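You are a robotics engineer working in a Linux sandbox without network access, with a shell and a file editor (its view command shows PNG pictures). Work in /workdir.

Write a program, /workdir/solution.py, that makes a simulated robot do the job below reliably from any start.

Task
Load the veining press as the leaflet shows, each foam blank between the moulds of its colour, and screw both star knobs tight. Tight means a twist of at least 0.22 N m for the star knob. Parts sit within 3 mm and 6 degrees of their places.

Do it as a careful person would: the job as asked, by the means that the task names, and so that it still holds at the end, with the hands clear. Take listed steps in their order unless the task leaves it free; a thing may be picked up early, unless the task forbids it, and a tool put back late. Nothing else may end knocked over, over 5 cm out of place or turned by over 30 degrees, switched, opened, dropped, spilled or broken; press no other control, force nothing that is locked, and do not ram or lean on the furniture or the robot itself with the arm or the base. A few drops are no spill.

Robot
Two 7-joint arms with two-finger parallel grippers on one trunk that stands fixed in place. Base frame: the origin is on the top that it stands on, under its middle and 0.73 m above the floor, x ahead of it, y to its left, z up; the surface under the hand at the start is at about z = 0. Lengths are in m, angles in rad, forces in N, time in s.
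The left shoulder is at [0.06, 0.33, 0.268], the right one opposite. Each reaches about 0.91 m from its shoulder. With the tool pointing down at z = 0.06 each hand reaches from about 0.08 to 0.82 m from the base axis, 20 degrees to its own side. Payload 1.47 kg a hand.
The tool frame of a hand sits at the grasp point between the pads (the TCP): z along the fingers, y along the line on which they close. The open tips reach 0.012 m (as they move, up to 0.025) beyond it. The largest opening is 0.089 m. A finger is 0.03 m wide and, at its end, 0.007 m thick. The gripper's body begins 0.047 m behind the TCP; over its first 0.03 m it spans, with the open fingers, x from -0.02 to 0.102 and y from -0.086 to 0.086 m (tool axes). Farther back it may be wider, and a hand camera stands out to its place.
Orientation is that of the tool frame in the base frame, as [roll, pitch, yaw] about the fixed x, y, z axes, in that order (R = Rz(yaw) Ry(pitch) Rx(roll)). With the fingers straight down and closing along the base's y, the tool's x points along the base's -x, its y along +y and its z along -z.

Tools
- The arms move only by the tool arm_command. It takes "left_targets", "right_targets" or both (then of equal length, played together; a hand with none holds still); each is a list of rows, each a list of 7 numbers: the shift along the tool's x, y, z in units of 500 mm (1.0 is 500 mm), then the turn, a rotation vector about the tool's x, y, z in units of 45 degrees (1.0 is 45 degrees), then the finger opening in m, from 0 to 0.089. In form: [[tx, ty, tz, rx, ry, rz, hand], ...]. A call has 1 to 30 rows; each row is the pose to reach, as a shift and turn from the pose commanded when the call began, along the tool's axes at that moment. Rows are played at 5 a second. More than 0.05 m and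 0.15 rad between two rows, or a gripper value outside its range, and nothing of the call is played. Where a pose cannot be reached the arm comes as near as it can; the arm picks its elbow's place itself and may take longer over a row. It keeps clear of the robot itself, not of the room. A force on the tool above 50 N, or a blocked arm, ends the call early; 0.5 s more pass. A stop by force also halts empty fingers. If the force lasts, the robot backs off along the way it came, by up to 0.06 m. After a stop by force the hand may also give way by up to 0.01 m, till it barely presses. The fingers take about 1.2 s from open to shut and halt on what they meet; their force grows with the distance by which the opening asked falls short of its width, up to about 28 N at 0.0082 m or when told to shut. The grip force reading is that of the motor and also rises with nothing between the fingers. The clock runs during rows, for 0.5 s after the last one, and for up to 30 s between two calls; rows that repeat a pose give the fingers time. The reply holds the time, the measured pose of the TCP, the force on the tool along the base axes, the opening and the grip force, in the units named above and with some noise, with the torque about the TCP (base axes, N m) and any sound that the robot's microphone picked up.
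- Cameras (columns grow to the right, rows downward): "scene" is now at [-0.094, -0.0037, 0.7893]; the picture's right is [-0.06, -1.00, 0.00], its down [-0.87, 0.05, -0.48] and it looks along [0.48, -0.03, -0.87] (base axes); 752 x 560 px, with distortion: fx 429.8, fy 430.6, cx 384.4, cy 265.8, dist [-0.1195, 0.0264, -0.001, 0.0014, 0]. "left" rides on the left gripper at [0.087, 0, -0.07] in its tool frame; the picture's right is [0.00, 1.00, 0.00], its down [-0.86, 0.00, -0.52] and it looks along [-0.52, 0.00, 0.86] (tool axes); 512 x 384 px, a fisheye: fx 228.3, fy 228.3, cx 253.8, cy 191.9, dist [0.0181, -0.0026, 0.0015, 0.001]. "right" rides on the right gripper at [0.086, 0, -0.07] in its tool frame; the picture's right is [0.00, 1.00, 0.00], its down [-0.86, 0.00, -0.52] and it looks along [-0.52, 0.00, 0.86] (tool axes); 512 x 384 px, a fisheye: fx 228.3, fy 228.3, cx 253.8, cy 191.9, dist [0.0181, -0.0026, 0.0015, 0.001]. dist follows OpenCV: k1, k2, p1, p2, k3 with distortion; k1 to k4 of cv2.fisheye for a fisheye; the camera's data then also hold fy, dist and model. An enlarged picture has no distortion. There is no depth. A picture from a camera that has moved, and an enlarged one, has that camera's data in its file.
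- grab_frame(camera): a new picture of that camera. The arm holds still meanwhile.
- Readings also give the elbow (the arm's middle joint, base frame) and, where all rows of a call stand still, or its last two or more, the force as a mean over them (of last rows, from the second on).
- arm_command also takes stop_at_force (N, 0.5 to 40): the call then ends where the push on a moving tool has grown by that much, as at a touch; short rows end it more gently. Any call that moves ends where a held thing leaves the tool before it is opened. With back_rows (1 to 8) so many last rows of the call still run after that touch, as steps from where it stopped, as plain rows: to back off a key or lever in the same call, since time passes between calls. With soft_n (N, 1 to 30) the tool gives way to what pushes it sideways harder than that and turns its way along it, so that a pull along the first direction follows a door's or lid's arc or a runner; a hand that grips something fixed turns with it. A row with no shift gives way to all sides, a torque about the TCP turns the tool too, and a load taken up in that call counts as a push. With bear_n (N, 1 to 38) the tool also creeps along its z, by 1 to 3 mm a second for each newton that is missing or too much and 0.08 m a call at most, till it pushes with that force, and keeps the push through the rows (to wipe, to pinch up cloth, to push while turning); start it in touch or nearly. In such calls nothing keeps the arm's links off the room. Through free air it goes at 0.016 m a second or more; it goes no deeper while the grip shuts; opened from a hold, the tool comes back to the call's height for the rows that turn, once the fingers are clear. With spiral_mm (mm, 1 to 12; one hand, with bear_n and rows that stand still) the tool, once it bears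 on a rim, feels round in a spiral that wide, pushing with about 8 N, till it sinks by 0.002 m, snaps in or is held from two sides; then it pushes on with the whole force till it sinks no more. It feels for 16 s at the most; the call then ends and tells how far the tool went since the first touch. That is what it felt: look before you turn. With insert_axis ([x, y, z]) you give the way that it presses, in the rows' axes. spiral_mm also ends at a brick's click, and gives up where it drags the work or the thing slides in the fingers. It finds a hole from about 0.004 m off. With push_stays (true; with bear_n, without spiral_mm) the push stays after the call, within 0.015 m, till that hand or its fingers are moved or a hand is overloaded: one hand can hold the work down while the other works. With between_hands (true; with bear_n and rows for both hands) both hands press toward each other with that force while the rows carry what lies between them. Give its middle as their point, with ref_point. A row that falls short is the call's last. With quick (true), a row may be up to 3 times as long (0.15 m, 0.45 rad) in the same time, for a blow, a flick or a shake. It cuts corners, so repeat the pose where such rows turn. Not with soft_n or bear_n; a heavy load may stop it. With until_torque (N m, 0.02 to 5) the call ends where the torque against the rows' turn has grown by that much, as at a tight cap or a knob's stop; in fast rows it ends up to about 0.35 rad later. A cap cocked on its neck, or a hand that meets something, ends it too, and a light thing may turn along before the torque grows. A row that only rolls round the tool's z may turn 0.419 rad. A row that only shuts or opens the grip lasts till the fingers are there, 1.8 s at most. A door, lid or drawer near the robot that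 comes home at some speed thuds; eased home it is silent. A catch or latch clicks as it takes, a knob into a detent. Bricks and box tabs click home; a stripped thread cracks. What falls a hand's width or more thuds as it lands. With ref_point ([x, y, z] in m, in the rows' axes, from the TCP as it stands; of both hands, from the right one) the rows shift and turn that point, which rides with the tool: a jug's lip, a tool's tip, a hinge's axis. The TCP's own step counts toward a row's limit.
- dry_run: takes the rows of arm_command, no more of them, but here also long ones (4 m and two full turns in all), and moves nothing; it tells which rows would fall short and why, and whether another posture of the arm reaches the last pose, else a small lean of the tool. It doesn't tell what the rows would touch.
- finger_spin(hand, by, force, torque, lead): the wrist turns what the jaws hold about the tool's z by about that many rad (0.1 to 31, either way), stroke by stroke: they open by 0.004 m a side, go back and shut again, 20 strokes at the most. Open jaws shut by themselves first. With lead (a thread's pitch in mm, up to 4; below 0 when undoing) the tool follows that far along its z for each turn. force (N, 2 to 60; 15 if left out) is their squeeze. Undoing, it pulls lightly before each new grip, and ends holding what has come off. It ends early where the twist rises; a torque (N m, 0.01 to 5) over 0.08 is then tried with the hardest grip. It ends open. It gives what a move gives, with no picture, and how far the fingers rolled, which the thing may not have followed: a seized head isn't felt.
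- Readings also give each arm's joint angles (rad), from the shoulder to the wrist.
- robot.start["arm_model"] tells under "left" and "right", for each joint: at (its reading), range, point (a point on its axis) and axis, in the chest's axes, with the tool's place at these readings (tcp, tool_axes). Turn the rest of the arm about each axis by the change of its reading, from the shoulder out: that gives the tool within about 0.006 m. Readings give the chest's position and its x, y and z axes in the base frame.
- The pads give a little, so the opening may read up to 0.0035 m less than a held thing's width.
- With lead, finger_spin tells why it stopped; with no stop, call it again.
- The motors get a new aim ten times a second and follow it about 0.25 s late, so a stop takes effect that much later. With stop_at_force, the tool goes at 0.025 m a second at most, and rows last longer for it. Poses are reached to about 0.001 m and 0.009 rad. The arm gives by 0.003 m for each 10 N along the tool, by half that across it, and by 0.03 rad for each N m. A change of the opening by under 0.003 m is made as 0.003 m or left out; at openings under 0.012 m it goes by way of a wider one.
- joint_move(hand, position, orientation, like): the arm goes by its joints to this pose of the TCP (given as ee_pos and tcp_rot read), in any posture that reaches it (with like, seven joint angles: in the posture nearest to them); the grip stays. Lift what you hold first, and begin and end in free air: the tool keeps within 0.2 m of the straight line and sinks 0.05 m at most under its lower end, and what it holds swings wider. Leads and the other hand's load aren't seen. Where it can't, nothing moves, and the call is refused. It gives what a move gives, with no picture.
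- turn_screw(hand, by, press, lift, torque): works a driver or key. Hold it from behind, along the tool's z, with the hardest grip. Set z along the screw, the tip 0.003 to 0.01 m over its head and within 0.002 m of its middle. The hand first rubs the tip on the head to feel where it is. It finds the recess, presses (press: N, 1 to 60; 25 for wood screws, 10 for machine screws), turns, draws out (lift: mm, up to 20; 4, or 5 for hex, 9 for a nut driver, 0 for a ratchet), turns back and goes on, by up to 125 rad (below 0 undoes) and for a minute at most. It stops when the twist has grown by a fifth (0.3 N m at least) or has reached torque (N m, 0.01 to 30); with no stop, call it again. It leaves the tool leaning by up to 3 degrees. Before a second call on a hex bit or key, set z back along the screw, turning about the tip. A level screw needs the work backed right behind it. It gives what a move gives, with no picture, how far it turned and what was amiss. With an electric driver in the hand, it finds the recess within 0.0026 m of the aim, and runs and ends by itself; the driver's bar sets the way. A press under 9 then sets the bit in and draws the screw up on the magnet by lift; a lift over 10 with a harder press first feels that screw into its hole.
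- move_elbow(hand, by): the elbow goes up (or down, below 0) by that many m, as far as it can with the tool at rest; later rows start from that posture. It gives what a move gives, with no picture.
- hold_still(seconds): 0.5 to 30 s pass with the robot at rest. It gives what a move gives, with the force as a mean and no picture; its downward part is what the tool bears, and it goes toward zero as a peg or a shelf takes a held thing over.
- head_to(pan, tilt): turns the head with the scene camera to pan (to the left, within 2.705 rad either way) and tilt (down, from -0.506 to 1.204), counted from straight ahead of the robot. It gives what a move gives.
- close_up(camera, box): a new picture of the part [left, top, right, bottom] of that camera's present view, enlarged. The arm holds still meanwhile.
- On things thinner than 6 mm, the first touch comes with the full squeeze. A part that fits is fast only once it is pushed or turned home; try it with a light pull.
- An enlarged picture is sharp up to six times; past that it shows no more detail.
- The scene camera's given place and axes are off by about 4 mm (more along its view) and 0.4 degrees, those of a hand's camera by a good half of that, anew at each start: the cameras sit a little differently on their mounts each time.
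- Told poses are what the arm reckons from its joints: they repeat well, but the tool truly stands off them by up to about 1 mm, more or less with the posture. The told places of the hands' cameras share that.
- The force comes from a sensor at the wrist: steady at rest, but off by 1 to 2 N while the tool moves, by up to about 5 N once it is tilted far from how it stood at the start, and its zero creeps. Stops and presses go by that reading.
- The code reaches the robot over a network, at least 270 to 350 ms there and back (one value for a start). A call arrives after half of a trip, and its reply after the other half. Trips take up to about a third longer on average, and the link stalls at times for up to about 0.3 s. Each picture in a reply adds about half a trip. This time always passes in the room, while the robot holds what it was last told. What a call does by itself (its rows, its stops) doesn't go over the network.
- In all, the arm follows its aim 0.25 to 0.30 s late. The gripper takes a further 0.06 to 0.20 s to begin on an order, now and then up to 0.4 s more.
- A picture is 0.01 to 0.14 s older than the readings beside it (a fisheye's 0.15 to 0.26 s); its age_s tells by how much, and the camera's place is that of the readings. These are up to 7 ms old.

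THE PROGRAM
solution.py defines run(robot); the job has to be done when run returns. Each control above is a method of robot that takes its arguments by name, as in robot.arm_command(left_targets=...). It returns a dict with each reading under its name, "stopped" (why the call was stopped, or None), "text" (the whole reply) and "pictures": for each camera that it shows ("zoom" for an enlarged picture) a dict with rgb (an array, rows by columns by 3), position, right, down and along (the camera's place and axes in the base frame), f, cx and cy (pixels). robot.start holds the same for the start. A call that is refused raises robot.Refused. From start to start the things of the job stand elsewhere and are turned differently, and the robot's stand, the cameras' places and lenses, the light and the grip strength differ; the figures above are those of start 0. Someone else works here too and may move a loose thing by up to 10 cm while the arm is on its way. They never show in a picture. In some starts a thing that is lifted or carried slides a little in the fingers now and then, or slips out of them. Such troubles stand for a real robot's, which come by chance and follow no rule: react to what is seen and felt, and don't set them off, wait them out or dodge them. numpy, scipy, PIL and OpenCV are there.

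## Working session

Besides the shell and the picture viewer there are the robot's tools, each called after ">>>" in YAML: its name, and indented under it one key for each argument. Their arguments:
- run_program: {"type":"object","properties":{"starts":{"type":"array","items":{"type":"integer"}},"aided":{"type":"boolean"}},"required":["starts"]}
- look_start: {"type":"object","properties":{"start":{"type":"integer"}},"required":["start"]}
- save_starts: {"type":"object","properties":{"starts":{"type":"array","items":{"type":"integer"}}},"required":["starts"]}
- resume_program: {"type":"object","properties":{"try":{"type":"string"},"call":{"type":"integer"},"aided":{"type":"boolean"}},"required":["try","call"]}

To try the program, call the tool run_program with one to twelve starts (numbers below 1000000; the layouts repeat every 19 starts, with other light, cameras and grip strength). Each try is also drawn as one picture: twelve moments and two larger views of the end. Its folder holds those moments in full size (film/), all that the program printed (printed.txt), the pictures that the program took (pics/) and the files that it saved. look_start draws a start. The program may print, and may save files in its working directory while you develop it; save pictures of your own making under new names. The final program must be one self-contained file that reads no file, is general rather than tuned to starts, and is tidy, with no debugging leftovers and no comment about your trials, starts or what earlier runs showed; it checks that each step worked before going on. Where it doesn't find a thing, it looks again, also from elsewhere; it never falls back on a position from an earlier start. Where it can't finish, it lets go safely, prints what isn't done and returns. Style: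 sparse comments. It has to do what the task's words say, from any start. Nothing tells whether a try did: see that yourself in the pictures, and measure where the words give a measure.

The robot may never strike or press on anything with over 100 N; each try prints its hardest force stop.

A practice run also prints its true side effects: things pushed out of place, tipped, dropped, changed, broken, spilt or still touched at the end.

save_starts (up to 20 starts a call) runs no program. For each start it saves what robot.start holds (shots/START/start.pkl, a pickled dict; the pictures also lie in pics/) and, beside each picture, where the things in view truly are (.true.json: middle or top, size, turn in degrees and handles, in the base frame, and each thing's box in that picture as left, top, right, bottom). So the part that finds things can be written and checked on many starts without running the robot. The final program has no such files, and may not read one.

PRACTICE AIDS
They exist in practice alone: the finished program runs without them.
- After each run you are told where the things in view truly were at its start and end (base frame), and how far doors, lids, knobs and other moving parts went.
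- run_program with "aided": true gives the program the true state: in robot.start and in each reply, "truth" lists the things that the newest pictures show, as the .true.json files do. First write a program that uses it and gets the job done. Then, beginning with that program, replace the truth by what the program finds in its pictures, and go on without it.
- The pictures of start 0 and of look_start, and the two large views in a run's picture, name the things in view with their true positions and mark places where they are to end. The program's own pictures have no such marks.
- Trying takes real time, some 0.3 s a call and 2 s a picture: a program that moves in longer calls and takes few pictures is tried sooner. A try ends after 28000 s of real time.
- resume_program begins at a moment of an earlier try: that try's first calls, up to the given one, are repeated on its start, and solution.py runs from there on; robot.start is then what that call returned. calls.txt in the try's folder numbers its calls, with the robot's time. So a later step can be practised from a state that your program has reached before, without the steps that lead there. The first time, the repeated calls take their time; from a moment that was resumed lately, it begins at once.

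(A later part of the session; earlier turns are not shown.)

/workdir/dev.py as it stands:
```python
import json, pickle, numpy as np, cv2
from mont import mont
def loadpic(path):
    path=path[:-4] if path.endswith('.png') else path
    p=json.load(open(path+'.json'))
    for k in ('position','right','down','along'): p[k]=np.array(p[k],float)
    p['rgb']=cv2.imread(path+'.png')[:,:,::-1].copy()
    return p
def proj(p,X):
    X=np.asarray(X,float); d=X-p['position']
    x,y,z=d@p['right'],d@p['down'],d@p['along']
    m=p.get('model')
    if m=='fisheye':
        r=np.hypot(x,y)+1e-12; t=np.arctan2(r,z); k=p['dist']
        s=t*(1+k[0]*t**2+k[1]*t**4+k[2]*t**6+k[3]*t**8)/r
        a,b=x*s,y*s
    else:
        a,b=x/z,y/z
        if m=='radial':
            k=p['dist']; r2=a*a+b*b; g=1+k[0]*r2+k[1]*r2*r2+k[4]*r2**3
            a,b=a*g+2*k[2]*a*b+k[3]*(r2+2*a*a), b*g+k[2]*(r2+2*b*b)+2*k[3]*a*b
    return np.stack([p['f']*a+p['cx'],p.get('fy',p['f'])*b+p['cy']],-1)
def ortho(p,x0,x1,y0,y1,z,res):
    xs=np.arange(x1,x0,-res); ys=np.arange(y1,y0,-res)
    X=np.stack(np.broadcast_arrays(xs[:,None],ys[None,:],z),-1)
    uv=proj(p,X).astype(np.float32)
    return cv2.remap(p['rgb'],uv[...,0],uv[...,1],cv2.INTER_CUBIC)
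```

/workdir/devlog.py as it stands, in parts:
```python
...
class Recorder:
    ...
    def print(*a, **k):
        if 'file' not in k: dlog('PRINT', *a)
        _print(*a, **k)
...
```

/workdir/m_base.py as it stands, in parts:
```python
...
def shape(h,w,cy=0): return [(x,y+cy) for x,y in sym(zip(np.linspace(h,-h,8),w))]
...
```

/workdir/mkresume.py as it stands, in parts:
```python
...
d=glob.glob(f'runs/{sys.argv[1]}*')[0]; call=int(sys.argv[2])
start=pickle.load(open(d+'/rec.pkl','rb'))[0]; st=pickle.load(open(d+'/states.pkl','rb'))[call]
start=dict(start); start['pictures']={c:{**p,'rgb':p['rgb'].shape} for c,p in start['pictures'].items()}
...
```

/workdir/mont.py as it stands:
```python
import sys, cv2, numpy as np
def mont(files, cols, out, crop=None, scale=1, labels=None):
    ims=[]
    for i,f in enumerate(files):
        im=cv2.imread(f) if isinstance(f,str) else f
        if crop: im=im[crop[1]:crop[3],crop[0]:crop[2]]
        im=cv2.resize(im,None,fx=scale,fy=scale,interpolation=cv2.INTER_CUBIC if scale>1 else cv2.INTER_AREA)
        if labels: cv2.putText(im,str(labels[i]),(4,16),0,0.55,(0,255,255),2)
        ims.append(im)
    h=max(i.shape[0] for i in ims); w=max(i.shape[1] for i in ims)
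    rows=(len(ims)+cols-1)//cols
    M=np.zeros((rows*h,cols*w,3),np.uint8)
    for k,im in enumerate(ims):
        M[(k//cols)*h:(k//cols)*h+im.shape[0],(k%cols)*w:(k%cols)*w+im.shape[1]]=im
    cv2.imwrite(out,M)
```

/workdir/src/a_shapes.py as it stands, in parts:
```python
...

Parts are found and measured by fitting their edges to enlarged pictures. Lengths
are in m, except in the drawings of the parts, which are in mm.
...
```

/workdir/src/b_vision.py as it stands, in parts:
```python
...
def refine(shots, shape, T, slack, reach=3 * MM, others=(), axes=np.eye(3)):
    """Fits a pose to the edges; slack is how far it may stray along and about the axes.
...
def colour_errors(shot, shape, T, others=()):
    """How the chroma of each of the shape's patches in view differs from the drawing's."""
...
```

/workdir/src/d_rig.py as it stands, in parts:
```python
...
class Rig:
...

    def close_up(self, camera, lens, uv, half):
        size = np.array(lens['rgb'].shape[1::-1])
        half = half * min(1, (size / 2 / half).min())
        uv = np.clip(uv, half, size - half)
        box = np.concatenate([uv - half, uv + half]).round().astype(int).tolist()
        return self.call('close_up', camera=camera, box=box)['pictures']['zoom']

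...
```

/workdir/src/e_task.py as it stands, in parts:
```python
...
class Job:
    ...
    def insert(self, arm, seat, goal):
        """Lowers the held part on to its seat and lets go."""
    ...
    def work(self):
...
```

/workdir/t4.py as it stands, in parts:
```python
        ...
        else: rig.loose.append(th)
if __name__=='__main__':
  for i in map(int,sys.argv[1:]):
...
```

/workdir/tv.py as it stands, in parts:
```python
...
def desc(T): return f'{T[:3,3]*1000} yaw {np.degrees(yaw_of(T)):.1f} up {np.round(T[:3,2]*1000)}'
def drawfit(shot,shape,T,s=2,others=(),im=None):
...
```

>>> run_program:
  starts: [1,3,7,13]

```text
start 1: the program ran to its end; ended at 423 s after 246 calls; force stops 0; side effects: none; picture: runs/008_start1/film.png
truly, at the start (base frame, m): lower leaf mould middle [0.289, 0.355, 0.015], turned -90.0 degrees; leaf blank middle [0.289, 0.19, 0.017], turned -90.0 degrees; upper leaf mould middle [0.275, 0.281, 0.016], turned -13.0 degrees; stop sleeve middle [0.248, -0.288, 0.022], turned -133.0 degrees; thick washer middle [0.289, -0.255, 0.017], turned -90.0 degrees; lower petal mould middle [0.389, 0.355, 0.015], turned -90.0 degrees; petal blank middle [0.389, 0.19, 0.017], turned -90.0 degrees; upper petal mould middle [0.389, 0.27, 0.016], turned -90.0 degrees; stop sleeve middle [0.472, -0.138, 0.022], turned 176.0 degrees; thick washer middle [0.389, -0.255, 0.017], turned -90.0 degrees; press bar middle [0.479, 0.0, 0.022], turned -90.0 degrees; star knob middle [0.289, -0.34, 0.016], turned -90.0 degrees; star knob middle [0.389, -0.34, 0.016], turned -90.0 degrees; press leaflet middle [0.639, 0.0, 0.133], turned -90.0 degrees; press project board middle [0.374, 0.0, 0.009], turned -90.0 degrees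; press base middle [0.334, 0.0, 0.046], turned -90.0 degrees
truly, at the end (base frame, m): lower leaf mould middle [0.334, 0.037, 0.027], turned -90.0 degrees; leaf blank middle [0.333, 0.037, 0.03], turned -89.0 degrees; upper leaf mould middle [0.333, 0.037, 0.04], turned -90.0 degrees; stop sleeve middle [0.334, 0.095, 0.066], turned 49.0 degrees; thick washer middle [0.289, -0.255, 0.017], turned -90.0 degrees; lower petal mould middle [0.334, -0.036, 0.027], turned -90.0 degrees; petal blank middle [0.335, -0.037, 0.03], turned -90.0 degrees; upper petal mould middle [0.334, -0.037, 0.041], turned -90.0 degrees; stop sleeve middle [0.335, 0.095, 0.034], turned -99.0 degrees; thick washer middle [0.389, -0.255, 0.017], turned -90.0 degrees; press bar middle [0.479, 0.0, 0.022], turned -90.0 degrees; star knob middle [0.289, -0.34, 0.016], turned -90.0 degrees; star knob middle [0.389, -0.34, 0.016], turned -90.0 degrees; press base middle [0.334, 0.0, 0.046], turned -90.0 degrees; press project board middle [0.374, 0.0, 0.009], turned -90.0 degrees; press leaflet middle [0.639, 0.0, 0.133], turned -90.0 degrees
upper leaf mould: the upper leaf mould slipped out
upper leaf mould: the upper leaf mould slipped out
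sleeve: the press base is not where it was
sleeve: the sleeve does not sit right
sleeve: the sleeve is not where it was
Not done: the sleeve is not in place
calls 246 time 422.1 cpu 44

start 3: the program ran to its end; ended at 73 s after 29 calls; force stops 0; side effects: none; picture: runs/008_start3/film.png
truly, at the start (base frame, m): lower leaf mould middle [0.289, 0.255, 0.015], turned -90.0 degrees; leaf blank middle [0.289, 0.09, 0.017], turned -90.0 degrees; upper leaf mould middle [0.289, 0.17, 0.016], turned -90.0 degrees; stop sleeve middle [0.488, -0.292, 0.022], turned 18.0 degrees; thick washer middle [0.289, -0.355, 0.017], turned -90.0 degrees; lower petal mould middle [0.379, 0.268, 0.015], turned 14.0 degrees; petal blank middle [0.389, 0.09, 0.017], turned -90.0 degrees; upper petal mould middle [0.371, 0.151, 0.016], turned -4.0 degrees; stop sleeve middle [0.485, -0.414, 0.022], turned -170.0 degrees; thick washer middle [0.389, -0.355, 0.017], turned -90.0 degrees; press bar middle [0.459, -0.022, 0.022], turned -91.0 degrees; star knob middle [0.289, -0.44, 0.016], turned -90.0 degrees; star knob middle [0.389, -0.44, 0.016], turned -90.0 degrees; press leaflet middle [0.639, -0.1, 0.133], turned -90.0 degrees; press project board middle [0.374, -0.1, 0.009], turned -90.0 degrees; press base middle [0.334, -0.1, 0.046], turned -90.0 degrees
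truly, at the end (base frame, m): lower leaf mould middle [0.289, 0.255, 0.015], turned -90.0 degrees; leaf blank middle [0.289, 0.09, 0.017], turned -90.0 degrees; upper leaf mould middle [0.289, 0.17, 0.016], turned -90.0 degrees; stop sleeve middle [0.488, -0.292, 0.022], turned 18.0 degrees; thick washer middle [0.289, -0.355, 0.017], turned -90.0 degrees; lower petal mould middle [0.379, 0.268, 0.015], turned 14.0 degrees; petal blank middle [0.389, 0.09, 0.017], turned -90.0 degrees; upper petal mould middle [0.371, 0.151, 0.016], turned -4.0 degrees; stop sleeve middle [0.485, -0.414, 0.022], turned -170.0 degrees; thick washer middle [0.389, -0.355, 0.017], turned -90.0 degrees; press bar middle [0.459, -0.022, 0.022], turned -91.0 degrees; star knob middle [0.289, -0.44, 0.016], turned -90.0 degrees; star knob middle [0.389, -0.44, 0.016], turned -90.0 degrees; press base middle [0.334, -0.1, 0.046], turned -90.0 degrees; press project board middle [0.374, -0.1, 0.009], turned -90.0 degrees; press leaflet middle [0.639, -0.1, 0.133], turned -90.0 degrees
Not done: the press base has moved
calls 29 time 72.5 cpu 20

start 7: the program ran to its end; ended at 40 s after 11 calls; force stops 0; side effects: none; picture: runs/008_start7/film.png
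truly, at the start (base frame, m): lower leaf mould middle [0.289, 0.355, 0.015], turned -90.0 degrees; leaf blank middle [0.289, 0.19, 0.017], turned -90.0 degrees; upper leaf mould middle [0.271, 0.265, 0.016], turned 167.0 degrees; stop sleeve middle [0.256, -0.413, 0.016], turned 107.0 degrees; thick washer middle [0.289, -0.255, 0.017], turned -90.0 degrees; lower petal mould middle [0.389, 0.355, 0.015], turned -90.0 degrees; petal blank middle [0.389, 0.19, 0.017], turned -90.0 degrees; upper petal mould middle [0.403, 0.267, 0.016], turned -63.0 degrees; stop sleeve middle [0.438, -0.148, 0.022], turned 172.0 degrees; thick washer middle [0.389, -0.255, 0.017], turned -90.0 degrees; press bar middle [0.479, 0.0, 0.022], turned -90.0 degrees; star knob middle [0.289, -0.34, 0.016], turned -90.0 degrees; star knob middle [0.389, -0.34, 0.016], turned -90.0 degrees; press base middle [0.334, 0.0, 0.046], turned -90.0 degrees; press project board middle [0.374, 0.0, 0.009], turned -90.0 degrees; press leaflet middle [0.639, 0.0, 0.133], turned -90.0 degrees
truly, at the end (base frame, m): lower leaf mould middle [0.289, 0.355, 0.015], turned -90.0 degrees; leaf blank middle [0.289, 0.19, 0.017], turned -90.0 degrees; upper leaf mould middle [0.271, 0.265, 0.016], turned 167.0 degrees; stop sleeve middle [0.256, -0.413, 0.016], turned 107.0 degrees; thick washer middle [0.289, -0.255, 0.017], turned -90.0 degrees; lower petal mould middle [0.389, 0.355, 0.015], turned -90.0 degrees; petal blank middle [0.389, 0.19, 0.017], turned -90.0 degrees; upper petal mould middle [0.403, 0.267, 0.016], turned -63.0 degrees; stop sleeve middle [0.438, -0.148, 0.022], turned 172.0 degrees; thick washer middle [0.389, -0.255, 0.017], turned -90.0 degrees; press bar middle [0.479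, 0.0, 0.022], turned -90.0 degrees; star knob middle [0.289, -0.34, 0.016], turned -90.0 degrees; star knob middle [0.389, -0.34, 0.016], turned -90.0 degrees; press base middle [0.334, 0.0, 0.046], turned -90.0 degrees; press project board middle [0.374, 0.0, 0.009], turned -90.0 degrees; press leaflet middle [0.639, 0.0, 0.133], turned -90.0 degrees
Not done: the press base has moved
calls 11 time 39.2 cpu 19

start 13: the program ran to its end; ended at 40 s after 11 calls; force stops 0; side effects: none; picture: runs/008_start13/film.png
truly, at the start (base frame, m): lower leaf mould middle [0.289, 0.355, 0.015], turned -90.0 degrees; leaf blank middle [0.289, 0.19, 0.017], turned -90.0 degrees; upper leaf mould middle [0.289, 0.27, 0.016], turned -90.0 degrees; stop sleeve middle [0.249, 0.097, 0.022], turned 157.0 degrees; thick washer middle [0.289, -0.255, 0.017], turned -90.0 degrees; lower petal mould middle [0.392, 0.347, 0.015], turned -146.0 degrees; petal blank middle [0.389, 0.19, 0.017], turned -90.0 degrees; upper petal mould middle [0.389, 0.27, 0.016], turned -90.0 degrees; stop sleeve middle [0.405, -0.092, 0.022], turned -153.0 degrees; thick washer middle [0.389, -0.255, 0.017], turned -90.0 degrees; press bar middle [0.479, 0.0, 0.022], turned -90.0 degrees; star knob middle [0.277, -0.349, 0.016], turned -126.0 degrees; star knob middle [0.389, -0.34, 0.016], turned -90.0 degrees; press base middle [0.334, 0.0, 0.046], turned -90.0 degrees; press project board middle [0.374, 0.0, 0.009], turned -90.0 degrees; press leaflet middle [0.653, -0.013, 0.133], turned -90.0 degrees
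truly, at the end (base frame, m): lower leaf mould middle [0.289, 0.355, 0.015], turned -90.0 degrees; leaf blank middle [0.289, 0.19, 0.017], turned -90.0 degrees; upper leaf mould middle [0.289, 0.27, 0.016], turned -90.0 degrees; stop sleeve middle [0.249, 0.097, 0.022], turned 157.0 degrees; thick washer middle [0.289, -0.255, 0.017], turned -90.0 degrees; lower petal mould middle [0.392, 0.347, 0.015], turned -146.0 degrees; petal blank middle [0.389, 0.19, 0.017], turned -90.0 degrees; upper petal mould middle [0.389, 0.27, 0.016], turned -90.0 degrees; stop sleeve middle [0.405, -0.092, 0.022], turned -153.0 degrees; thick washer middle [0.389, -0.255, 0.017], turned -90.0 degrees; press bar middle [0.479, 0.0, 0.022], turned -90.0 degrees; star knob middle [0.277, -0.349, 0.016], turned -126.0 degrees; star knob middle [0.389, -0.34, 0.016], turned -90.0 degrees; press base middle [0.334, 0.0, 0.046], turned -90.0 degrees; press project board middle [0.374, 0.0, 0.009], turned -90.0 degrees; press leaflet middle [0.653, -0.013, 0.133], turned -90.0 degrees
Not done: the press base has moved
calls 11 time 39.1 cpu 18
```

```bash
cd /workdir; cat > lg.sh <<'E'
#!/bin/bash
# lg.sh RUN [from-call to-call]: short log, or the full one in a range of calls
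f=$(ls -d /workdir/runs/$1*|head -1)/dev.txt
if [ -z "$2" ]; then grep -v '^ *[0-9]* *[0-9.]* *\(\. \|miss\|base \|gather\|thing\|MARK\|casts\)' $f | sed 's/  */ /g' | cut -c1-150
else awk -v a=$2 -v b=$3 '$1>=a && $1<=b' $f | grep -v ' miss ' | sed 's/stop_at_force/saf/; s/  */ /g; s/stopped in row//' | cut -c1-${4:-190}; fi
E
chmod +x lg.sh; ./lg.sh 008_start1/ | sed -n '/SEAT petal blank/,$p'; ./lg.sh 008_start7 0 20; ls runs/008_start7/pics runs/008_start13/pics | head -30
```

```text
 1 3.4 . joint l [369.7 520.2 299.5] q [-0.54 -0.39 -0.01 2.22 -0. 1.31 -0.25] F [0.2, 0.1, -0.6] Mz 0.01 w 0.0887 0.1 
 2 7.6 . joint r [ 370.1 -320. 300.4] q [-0.04 -0.58 0.05 2.36 0.03 1.36 0.3 ] F [0.0, 0.0, -0.1] Mz 0.0 w 0.0887 0.1 
 6 7.6 gather missing ['sleeve']
 7 29.2 . joint l [369.8 421.8 299.5] q [-0.31 -0.54 0.02 2.33 0.01 1.34 0.01] F [-0.1, -0.2, -0.7] Mz 0.0 w 0.0887 0.1 
 8 34.1 . joint r [337.9 0.8 166.3] q [ 1.36 0.51 -0.7 1.66 -2.78 -1.1 -0.24] F [-0.2, -0.3, -0.1] Mz 0.0 w 0.0887 0.1 
 10 39.2 . joint r [334.4 -30.9 140.8] q [ 0.99 -0.09 -0.16 2.41 -0.02 0.82 2.42] F [-0.1, -0.3, -0.1] Mz 0.01 w 0.0887 0.0 
 11 39.2 PRINT Not done: the press base has moved
runs/008_start13/pics:
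000_left.json
000_left.png
000_right.json
000_right.png
000_scene.json
000_scene.png
004_zoom.json
004_zoom.png
005_zoom.json
005_zoom.png
006_zoom.json
006_zoom.png
007_zoom.json
007_zoom.png
011_zoom.json
011_zoom.png
014_zoom.json
014_zoom.png

runs/008_start7/pics:
000_left.json
000_left.png
000_right.json
000_right.png
000_scene.json
000_scene.png
004_zoom.json
004_zoom.png
005_zoom.jsongrep: /workdir/runs/008_start1/calls.txt/dev.txt: Not a directory
```

```bash
cd /workdir && sed -i 's#f=$(ls -d /workdir/runs/$1\*|head -1)/dev.txt#f=/workdir/runs/${1%%_*}_start${1\#\#*_}/dev.txt#' lg.sh && ./lg.sh 008_1 | sed -n '/SEAT petal blank/,$p'; cat > rp.py <<'E'
"""offline helpers: load a try's record and pictures"""
from tv import *
import pickle,os
def rundir(r): a,b=r.split('_'); return f'/workdir/runs/{a}_start{b}'
def load(r):
    d=rundir(r); start,rec=pickle.load(open(d+'/rec.pkl','rb'))
    zs=sorted(glob.glob(d+'/pics/*_zoom.png'),key=lambda p:int(os.path.basename(p).split('_')[0])); k=0; files={}
    for i,(n,a,rep) in enumerate(rec):
        if n=='close_up' and isinstance(rep,dict): files[i+1]=zs[k]; k+=1
    return start,rec,files
class Refused(Exception): pass
class End(BaseException): pass
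class Replay:
    Refused=Refused
    def __init__(s,r,upto=10**9):
        s.start,s.rec,s.files=load(r); s.n=0; s.upto=upto
    def __getattr__(s,name):
        def f(**k):
            if s.n>=min(len(s.rec),s.upto): raise End
            n,a,rep=s.rec[s.n]; s.n+=1
            if n!=name: print('DIVERGED at',s.n,n,name); raise End
            if isinstance(rep,str): raise Refused(rep)
            if n=='close_up': rep['pictures']['zoom']['rgb']=cv2.imread(s.files[s.n])[:,:,::-1].copy()
            return rep
        return f
def pics(r,calls,cols=3,size=420,out='/tmp/o.png'):
    _,_,files=load(r); ims=[]
    for c in calls:
        if c in files:
            im=cv2.imread(files[c]); im=cv2.resize(im,(size,size*im.shape[0]//im.shape[1]),interpolation=cv2.INTER_AREA); im=cv2.copyMakeBorder(im,0,size-im.shape[0],0,0,0)
            cv2.putText(im,str(c),(4,18),0,0.6,(0,255,255),2); ims.append(im)
    tile(ims,cols,out)
def tile(ims,cols=3,out='/tmp/o.png'):
    ims=ims+[np.zeros_like(ims[0])]*(-len(ims)%cols)
    cv2.imwrite(out,np.vstack([np.hstack(ims[i:i+cols]) for i in range(0,len(ims),cols)]))
if __name__=='__main__':
    cs=[]
    for a in sys.argv[2:]:
        cs+=list(range(int(a.split('-')[0]),int(a.split('-')[-1])+1))
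    pics(sys.argv[1],cs)
E
cat > /tmp/d1.py <<'E'
import sys; sys.path.insert(0,'/workdir')
import tv
from rp import *
ims=[]
_t=tv.track
def tr(shot,thing,*a,**k):
    r=_t(shot,thing,*a,**k)
    T,f,s=refine([shot],thing.shape,thing.T,[.01,.01,.008,.15,.15,.2],.006)
    print(round(r[0],2),round(f,2),round(s,2),desc(T),colour_errors(shot,thing.shape,T).ravel())
    if not r[0]: ims.append(drawfit(shot,thing.shape,T,1))
    return r
tv.track=tr
for r in ('008_7','008_13','008_3'):
    try: Job(Replay(r)).work()
    except (End,Trouble) as e: print(r,e)
tile(ims)
E
python /tmp/d1.py
```

```text
 124 216.8 SEAT petal blank True 0.79 [-0.42 -0.58 -2.54] r[ 6.23 -23.03 -2.77]
 128 223.3 inspect upper leaf mould True [275.69 282.05 6.03] r[ 0. 0. 1350.1]
 132 235.1 PRINT upper leaf mould: the upper leaf mould slipped out
 141 247.9 inspect upper leaf mould True [274.47 270.34 6.06] r[ -0. -0. 1386.94]
 145 259.1 PRINT upper leaf mould: the upper leaf mould slipped out
 153 268.9 inspect upper leaf mould True [295.42 248.24 6.03] r[ -0. 0. 902.47]
 157 280.4 picked upper leaf mould left cost 0.88 open 0.062 hold [ 0.02 0.02 32.67] r[3138. 2.4 -1.57]
 159 282.3 hold 0.94 [ 1.08 -1.22 -32.73] r[ 1.5 5.45 -3137.09]
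 164 288.4 hold 0.95 [ 0.66 -0.96 -32.31] r[ 3.42 5.22 -3140.12]
 172 297.7 SEAT upper leaf mould True 1.0 [-1.21 0.94 -0.12] r[-0.26 4.24 3.08]
 176 305.0 inspect upper petal mould True [390.03 270.95 5.98] r[-0. -0. 1.42]
 180 316.4 picked upper petal mould left cost 0.06 open 0.072 hold [-0.59 -0.24 30.72] r[-2215.51 2225.77 6.21]
 182 319.1 hold 1.0 [ 0.9 -0.59 -30.34] r[ -2.94 -2.85 -1573.68]
 187 325.9 hold 1.0 [ 0.94 -0.58 -30.13] r[ -2.18 -3.61 -1572.53]
 195 335.5 SEAT upper petal mould True 0.92 [-1.14 -0.96 -0.2 ] r[ 2. -0.39 3.31]
 199 341.1 inspect sleeve True [ 472.42 -137.18 6. ] r[ 0. -0. 59.15]
 203 351.9 picked sleeve left cost 1.01 open 0.032 hold [-0.96 -0.2 39.79] r[-2218.73 2221.73 -6.21]
 205 354.5 hold 0.99 [ -0.67 -0.48 -39.89] r[ 4.05 -1.5 -1571.61]
 214 368.3 PRINT sleeve: the press base is not where it was
 218 373.8 inspect sleeve True [ 248.55 -287.09 6. ] r[ 0. -0. -62.13]
 222 384.8 picked sleeve left cost 2.0 open 0.032 hold [-0.48 -0.52 39.3 ] r[-1568.96 2718.99 -2.91]
 224 388.5 hold 0.96 [ -2.23 0.13 -39.45] r[ 1.77 -2.36 -1046.18]
 230 395.7 hold 0.97 [ -1.85 0.17 -39.44] r[ 1.53 -2.42 -1045.44]
 239 407.1 SEAT sleeve False 0.6 [0.82 0.96 1.47] r[ 5.35 -4.64 -4.56]
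 239 407.1 PRINT sleeve: the sleeve does not sit right
 246 422.1 inspect sleeve False [348.6 98.93 30.08] r[ 2.41 0.39 69.72]
 246 422.1 PRINT sleeve: the sleeve is not where it was
 246 422.1 PRINT Not done: the sleeve is not in place
0.97 0.97 1.0 [334.41  -0.9    7.38] yaw 0.0 up [  -5.   -4. 1000.] [-0.04  0.05  0.04  0.29 -0.17 -0.06]
0.0 0.97 1.0 [334.63  -2.06   7.75] yaw 0.0 up [   2.    1. 1000.] [-0.01  0.02  0.1   0.3  -0.26 -0.11]
008_7 the press base has moved
0.98 0.98 1.0 [332.32  -1.43   4.67] yaw -0.0 up [   2.    6. 1000.] [-0.01  0.03  0.1   0.27 -0.22 -0.09]
0.0 0.94 1.0 [333.57  -3.55   4.75] yaw 0.0 up [  -2.    9. 1000.] [-0.    0.01  0.13  0.3  -0.29 -0.14]
008_13 the press base has moved
0.99 0.49 1.0 [335.86 -94.79   6.16] yaw -0.2 up [ 47.   6. 999.] [ 0.01 -0.02  0.22  0.33 -0.23 -0.17]
0.97 0.97 1.0 [336.68 -99.88   6.08] yaw -0.2 up [  -5.    2. 1000.] [ 0.   -0.01  0.1   0.2  -0.2  -0.12]
0.98 0.98 1.0 [333.35 -97.69   6.04] yaw -0.2 up [  -2.   -5. 1000.] [ 0.   -0.    0.12  0.24 -0.17 -0.1 ]
0.97 0.97 1.0 [ 330.95 -100.39    5.8 ] yaw -0.2 up [   3.   -3. 1000.] [ 0.   -0.   -0.04 -0.   -0.15 -0.09]
0.99 0.99 1.0 [333.51 -97.54   6.03] yaw -0.1 up [  -2.   -4. 1000.] [ 0.   -0.    0.09  0.2  -0.09 -0.05]
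0.99 0.99 1.0 [ 334.22 -103.4     8.08] yaw -0.0 up [  -1.    1. 1000.] [-0.03  0.01 -0.03  0.11 -0.21 -0.09]
0.96 0.96 1.0 [ 333.04 -102.03    8.73] yaw -0.0 up [  -2.   -0. 1000.] [-0.01  0.   -0.04  0.05 -0.2  -0.1 ]
0.99 0.99 1.0 [334.54 -98.92   8.38] yaw 0.1 up [  -0.    3. 1000.] [-0.01  0.    0.11  0.25 -0.21 -0.11]
0.97 0.97 1.0 [ 337.8  -100.47    8.49] yaw 0.1 up [  -0.    4. 1000.] [ 0.   -0.    0.05  0.14 -0.14 -0.08]
0.0 0.98 1.0 [334.69 -99.51   8.62] yaw -0.0 up [  -1.    3. 1000.] [-0.    0.    0.14  0.28 -0.22 -0.12]
008_3 the press base has moved
```

View /tmp/o.png

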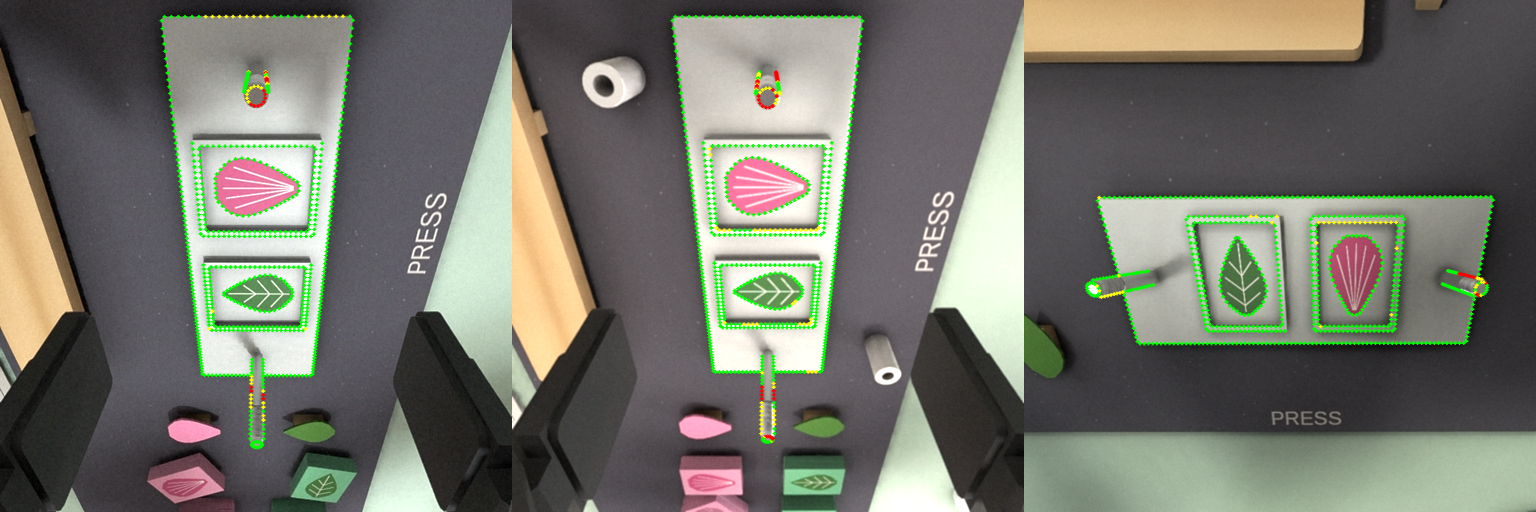

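```bash
cd /workdir && ./lg.sh 008_1 128 157 260 | grep -v 'gather\|MARK'; python rp.py 008_1 141 153 213 214 238 239; sed -n '128,134p' runs/008_start1/calls.txt | cut -c1-400; python - <<'E'
import pickle
s,r=pickle.load(open('/workdir/runs/008_start1/rec.pkl','rb'))
print(r[131][2]['text'][:700]); print(r[144][2]['stopped'])
E
```

```text
 128 223.3 inspect upper leaf mould True [275.69 282.05 6.03] r[ 0. 0. 1350.1]
 129 226.5 . arm_c l 2 [275.4 281.6 115.3] q [-0.21 -0.87 0.52 3. 0.46 1. -0.34] F [-0.3, -0.2, -0.1] Mz 0.01 w 0.072 0.0 
 130 231.3 . arm_c l 8 {'saf': 5} [275.1 281.6 36.9] q [-0.18 -0.48 0.6 3.09 0.54 0.53 -0.33] F [-0.2, -0.2, -0.1] Mz 0.01 w 0.072 0.0 
 131 233.5 . arm_c l 1 [275.3 281.6 37.1] q [-0.18 -0.48 0.6 3.09 0.54 0.53 -0.33] F [-0.3, 0.1, 0.4] Mz 0.0 w 0.058 27.8 
 132 235.1 . arm_c l 7 [275.9 281.5 98.9] q [-0.17 -0.81 0.5 3.03 0.45 0.9 -0.31] F [0.3, -0.4, -0.3] Mz 0.0 w 0.046 0.1  5 (left hand): the held thing left the tool; the commanded pose is now the measured one
 132 235.1 PRINT upper leaf mould: the upper leaf mould slipped out
 133 236.7 . arm_c l 3 [275.7 281.5 135.7] q [-0.18 -0.91 0.45 2.97 0.39 1.07 -0.31] F [-0.1, -0.5, -0.4] Mz 0.01 w 0.046 0.1 
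 134 238.7 . joint l [370.2 420.7 300.3] q [-0.26 -0.53 -0.02 2.33 -0.01 1.35 0.03] F [0.0, -0.5, -0.3] Mz 0.01 w 0.046 0.0 
 138 245.6 . joint r [275.3 271.7 124.5] q [ 1.14 0.68 0.12 1.39 -0.09 1.07 -1.68] F [0.1, 0.2, 0.6] Mz 0.0 w 0.0888 0.1 
 139 247.9 . arm_c r 1 [275.2 271.7 124.5] q [ 1.14 0.68 0.12 1.39 -0.09 1.07 -1.68] F [0.1, 0.2, 0.4] Mz 0.01 w 0.072 0.1 
 141 247.9 inspect upper leaf mould True [274.47 270.34 6.06] r[ -0. -0. 1386.94]
 142 250.4 . arm_c r 1 [274. 270.9 114.8] q [ 1.14 0.68 0.12 1.41 -0.09 1.05 -1.68] F [0.0, 0.2, 0.6] Mz 0.01 w 0.072 0.0 
 143 255.1 . arm_c r 8 {'saf': 5} [273.7 270.8 36.5] q [ 1.13 0.79 0.13 1.46 -0.12 0.89 -1.66] F [0.1, 0.4, 0.4] Mz 0.01 w 0.072 0.0 
 144 256.8 . arm_c r 1 [273.7 270.9 36.7] q [ 1.13 0.79 0.13 1.46 -0.12 0.89 -1.66] F [0.1, 0.0, 0.8] Mz 0.01 w 0.058 27.9 
 145 259.1 . arm_c r 7 [273.5 271.1 142.7] q [ 1.14 0.65 0.12 1.38 -0.08 1.11 -1.68] F [0.3, 0.1, 0.4] Mz 0.0 w 0.046 0.1  7 (right hand): the held thing left the tool; the commanded pose is now the measured one
 145 259.1 PRINT upper leaf mould: the upper leaf mould slipped out
 146 262.3 . joint r [ 370.2 -420.2 300.1] q [-0.26 -0.53 -0.02 2.33 -0.01 1.35 0.02] F [0.0, 0.3, 0.6] Mz 0.01 w 0.046 0.1 
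 150 267.4 . joint l [296. 248.8 135.1] q [ 0.37 -0.69 -0.03 2.91 -0.04 0.92 1.27] F [-0.2, -0.2, 0.0] Mz 0.0 w 0.046 0.1 
 151 268.9 . arm_c l 1 [296.2 248.9 135.2] q [ 0.37 -0.69 -0.03 2.91 -0.04 0.92 1.27] F [-0.3, -0.2, -0.1] Mz 0.01 w 0.0619 0.1 
 153 268.9 inspect upper leaf mould True [295.42 248.24 6.03] r[ -0. 0. 902.47]
 154 271.6 . arm_c l 1 [295.1 247.7 118.6] q [ 0.37 -0.65 -0.04 2.94 -0.03 0.85 1.26] F [0.1, -0.6, -0.5] Mz 0.0 w 0.0619 0.1 
 155 276.3 . arm_c l 8 {'saf': 5} [295.6 248.1 38.8] q [ 0.36 -0.32 -0.04 3.02 -0.03 0.44 1.26] F [-0.1, -0.8, 0.0] Mz 0.0 w 0.0619 0.1 
 156 278.1 . arm_c l 1 [295.5 248.2 38.7] q [ 0.36 -0.32 -0.04 3.02 -0.03 0.44 1.26] F [-0.5, -0.7, 0.4] Mz 0.01 w 0.048 28.2 
 157 280.4 . arm_c l 7 [295.3 248.6 145.2] q [ 0.37 -0.71 -0.04 2.89 -0.03 0.97 1.26] F [0.4, -0.1, -1.0] Mz 0.0 w 0.048 27.7 
 157 280.4 picked upper leaf mould left cost 0.88 open 0.062 hold [ 0.02 0.02 32.67] r[3138. 2.4 -1.57]
128 224.2 s close_up
129 226.5 s arm_command
130 231.3 s arm_command
131 233.5 s arm_command
132 235.1 s arm_command
133 236.7 s arm_command
134 238.7 s joint_move
time_s: 235.1
left_ee_pos: [0.2759, 0.2815, 0.0989]
left_tcp_rot: [-3.135, 0.004, -0.218]
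left_wrist_force: [0.3, -0.4, -0.3]
left_moment: [0.06, 0.04, 0.0]
left_gripper_width: 0.046
left_finger_force: 0.1
left_joint angles: [-0.168, -0.805, 0.501, 3.033, 0.449, 0.902, -0.314]
left_elbow: [-0.1121, 0.2751, 0.5041]
right_ee_pos: [0.3698, -0.4201, 0.3001]
right_tcp_rot: [3.14, 0.0, -0.304]
right_wrist_force: [0.0, 0.1, 0.4]
right_moment: [-0.02, 0.0, 0.01]
right_gripper_width: 0.0888
right_finger_force: 0.1
right_joint angles: [-0.255, -0.538, -0.021, 2.33, -0.012, 1.349, 0.033]
right_elbow: [-0.0422, -0.3051, 0.547]
left joints allow a turn about the tool's z of: [3.84, -1.571]
chest position
stopped in row 7 (right hand): the held thing left the tool; the commanded pose is now the measured one
```

View /tmp/o.png

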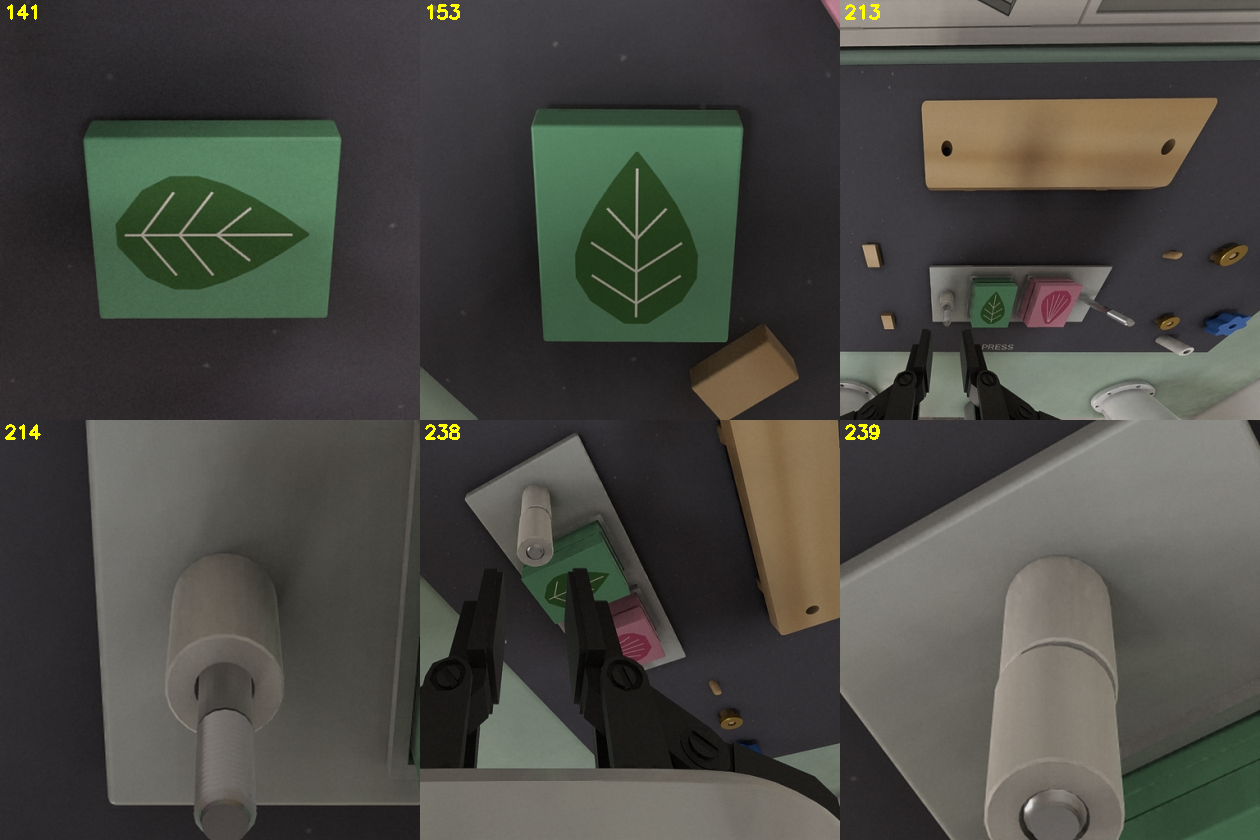

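```bash
cd /workdir && cat > /tmp/d2.py <<'E'
import sys; sys.path.insert(0,'/workdir')
import tv
from rp import *
ims=[]
_r=tv.refine
R=Replay('008_1',214)
def rf(shots,shape,T,*a,**k):
    r=_r(shots,shape,T,*a,**k)
    if shape.name=='base' and R.n>40:
        print(R.n,round(r[1],2),round(r[2],2),desc(r[0]))
        if R.n in(214,195,207) and len(ims)<6: ims.extend(drawfit(s,shape,r[0],1,a[2]) for s in shots)
    return r
tv.refine=rf
try: Job(R).work()
except (End,Trouble) as e: print(e)
tile(ims)
E
python /tmp/d2.py
```

```text
44 0.99 0.76 [335.01   0.91   5.97] yaw 0.1 up [  -1.   -1. 1000.]
49 0.97 0.68 [334.85   1.     6.06] yaw 0.1 up [  -1.   -0. 1000.]
55 0.98 0.85 [334.66   0.81   5.76] yaw 0.0 up [  -0.    0. 1000.]
67 0.95 0.57 [334.74   0.99   5.72] yaw 0.0 up [  -1.    1. 1000.]
72 0.97 0.48 [334.7    1.     5.96] yaw 0.0 up [  -2.    0. 1000.]
78 0.9 0.7 [334.87   0.77   5.76] yaw -0.0 up [  -0.    0. 1000.]
90 0.86 0.69 [334.55   1.01   5.82] yaw 0.0 up [   1.    1. 1000.]
95 0.83 0.57 [334.52   0.86   5.76] yaw -0.1 up [   1.   -0. 1000.]
101 0.89 0.69 [334.5    0.94   5.72] yaw 0.1 up [   2.    0. 1000.]
113 0.84 0.68 [334.51   0.86   5.75] yaw -0.0 up [   1.   -1. 1000.]
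118 0.89 0.48 [334.16   1.04   5.84] yaw -0.1 up [   0.   -0. 1000.]
124 0.91 0.69 [334.4    0.68   5.65] yaw -0.1 up [   0.   -1. 1000.]
upper leaf mould: the upper leaf mould slipped out
upper leaf mould: the upper leaf mould slipped out
161 0.91 0.63 [334.52   1.01   5.84] yaw 0.0 up [   1.    0. 1000.]
166 0.89 0.49 [334.16   1.1    5.79] yaw 0.1 up [   1.    1. 1000.]
172 0.92 0.62 [334.41   0.78   5.64] yaw 0.0 up [   1.   -0. 1000.]
184 0.92 0.43 [334.83   0.94   5.82] yaw 0.0 up [  -1.    1. 1000.]
189 0.96 0.42 [334.52   0.99   5.98] yaw 0.0 up [  -1.    0. 1000.]
195 0.95 0.63 [334.59   1.2    5.77] yaw 0.0 up [  -1.   -1. 1000.]
207 0.9 0.56 [334.63   0.75   5.71] yaw 0.1 up [   1.    1. 1000.]
214 0.7 0.56 [334.63   0.63   5.52] yaw 0.1 up [   0.    0. 1000.]
214 0.37 0.49 [326.31  -7.86   5.55] yaw 3.1 up [  -0.    0. 1000.]
sleeve: the press base is not where it was
```

View /tmp/o.png

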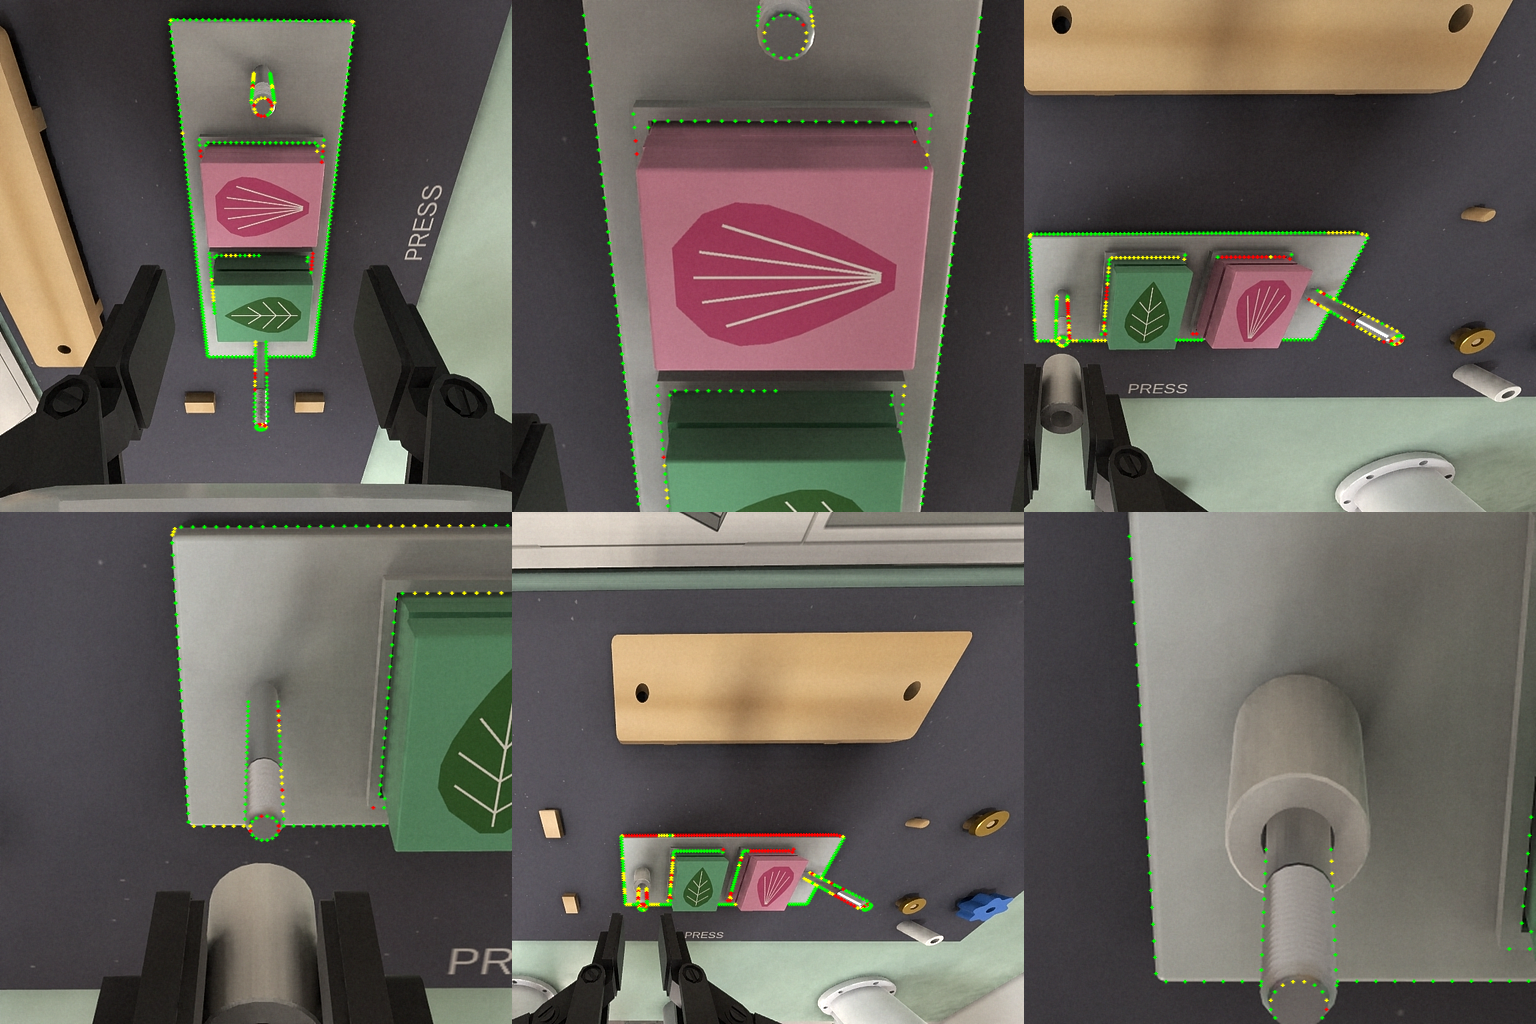

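```bash
cd /workdir && python rp.py 008_1 55 78 82 101 124 105
```

```text
(no output)
```

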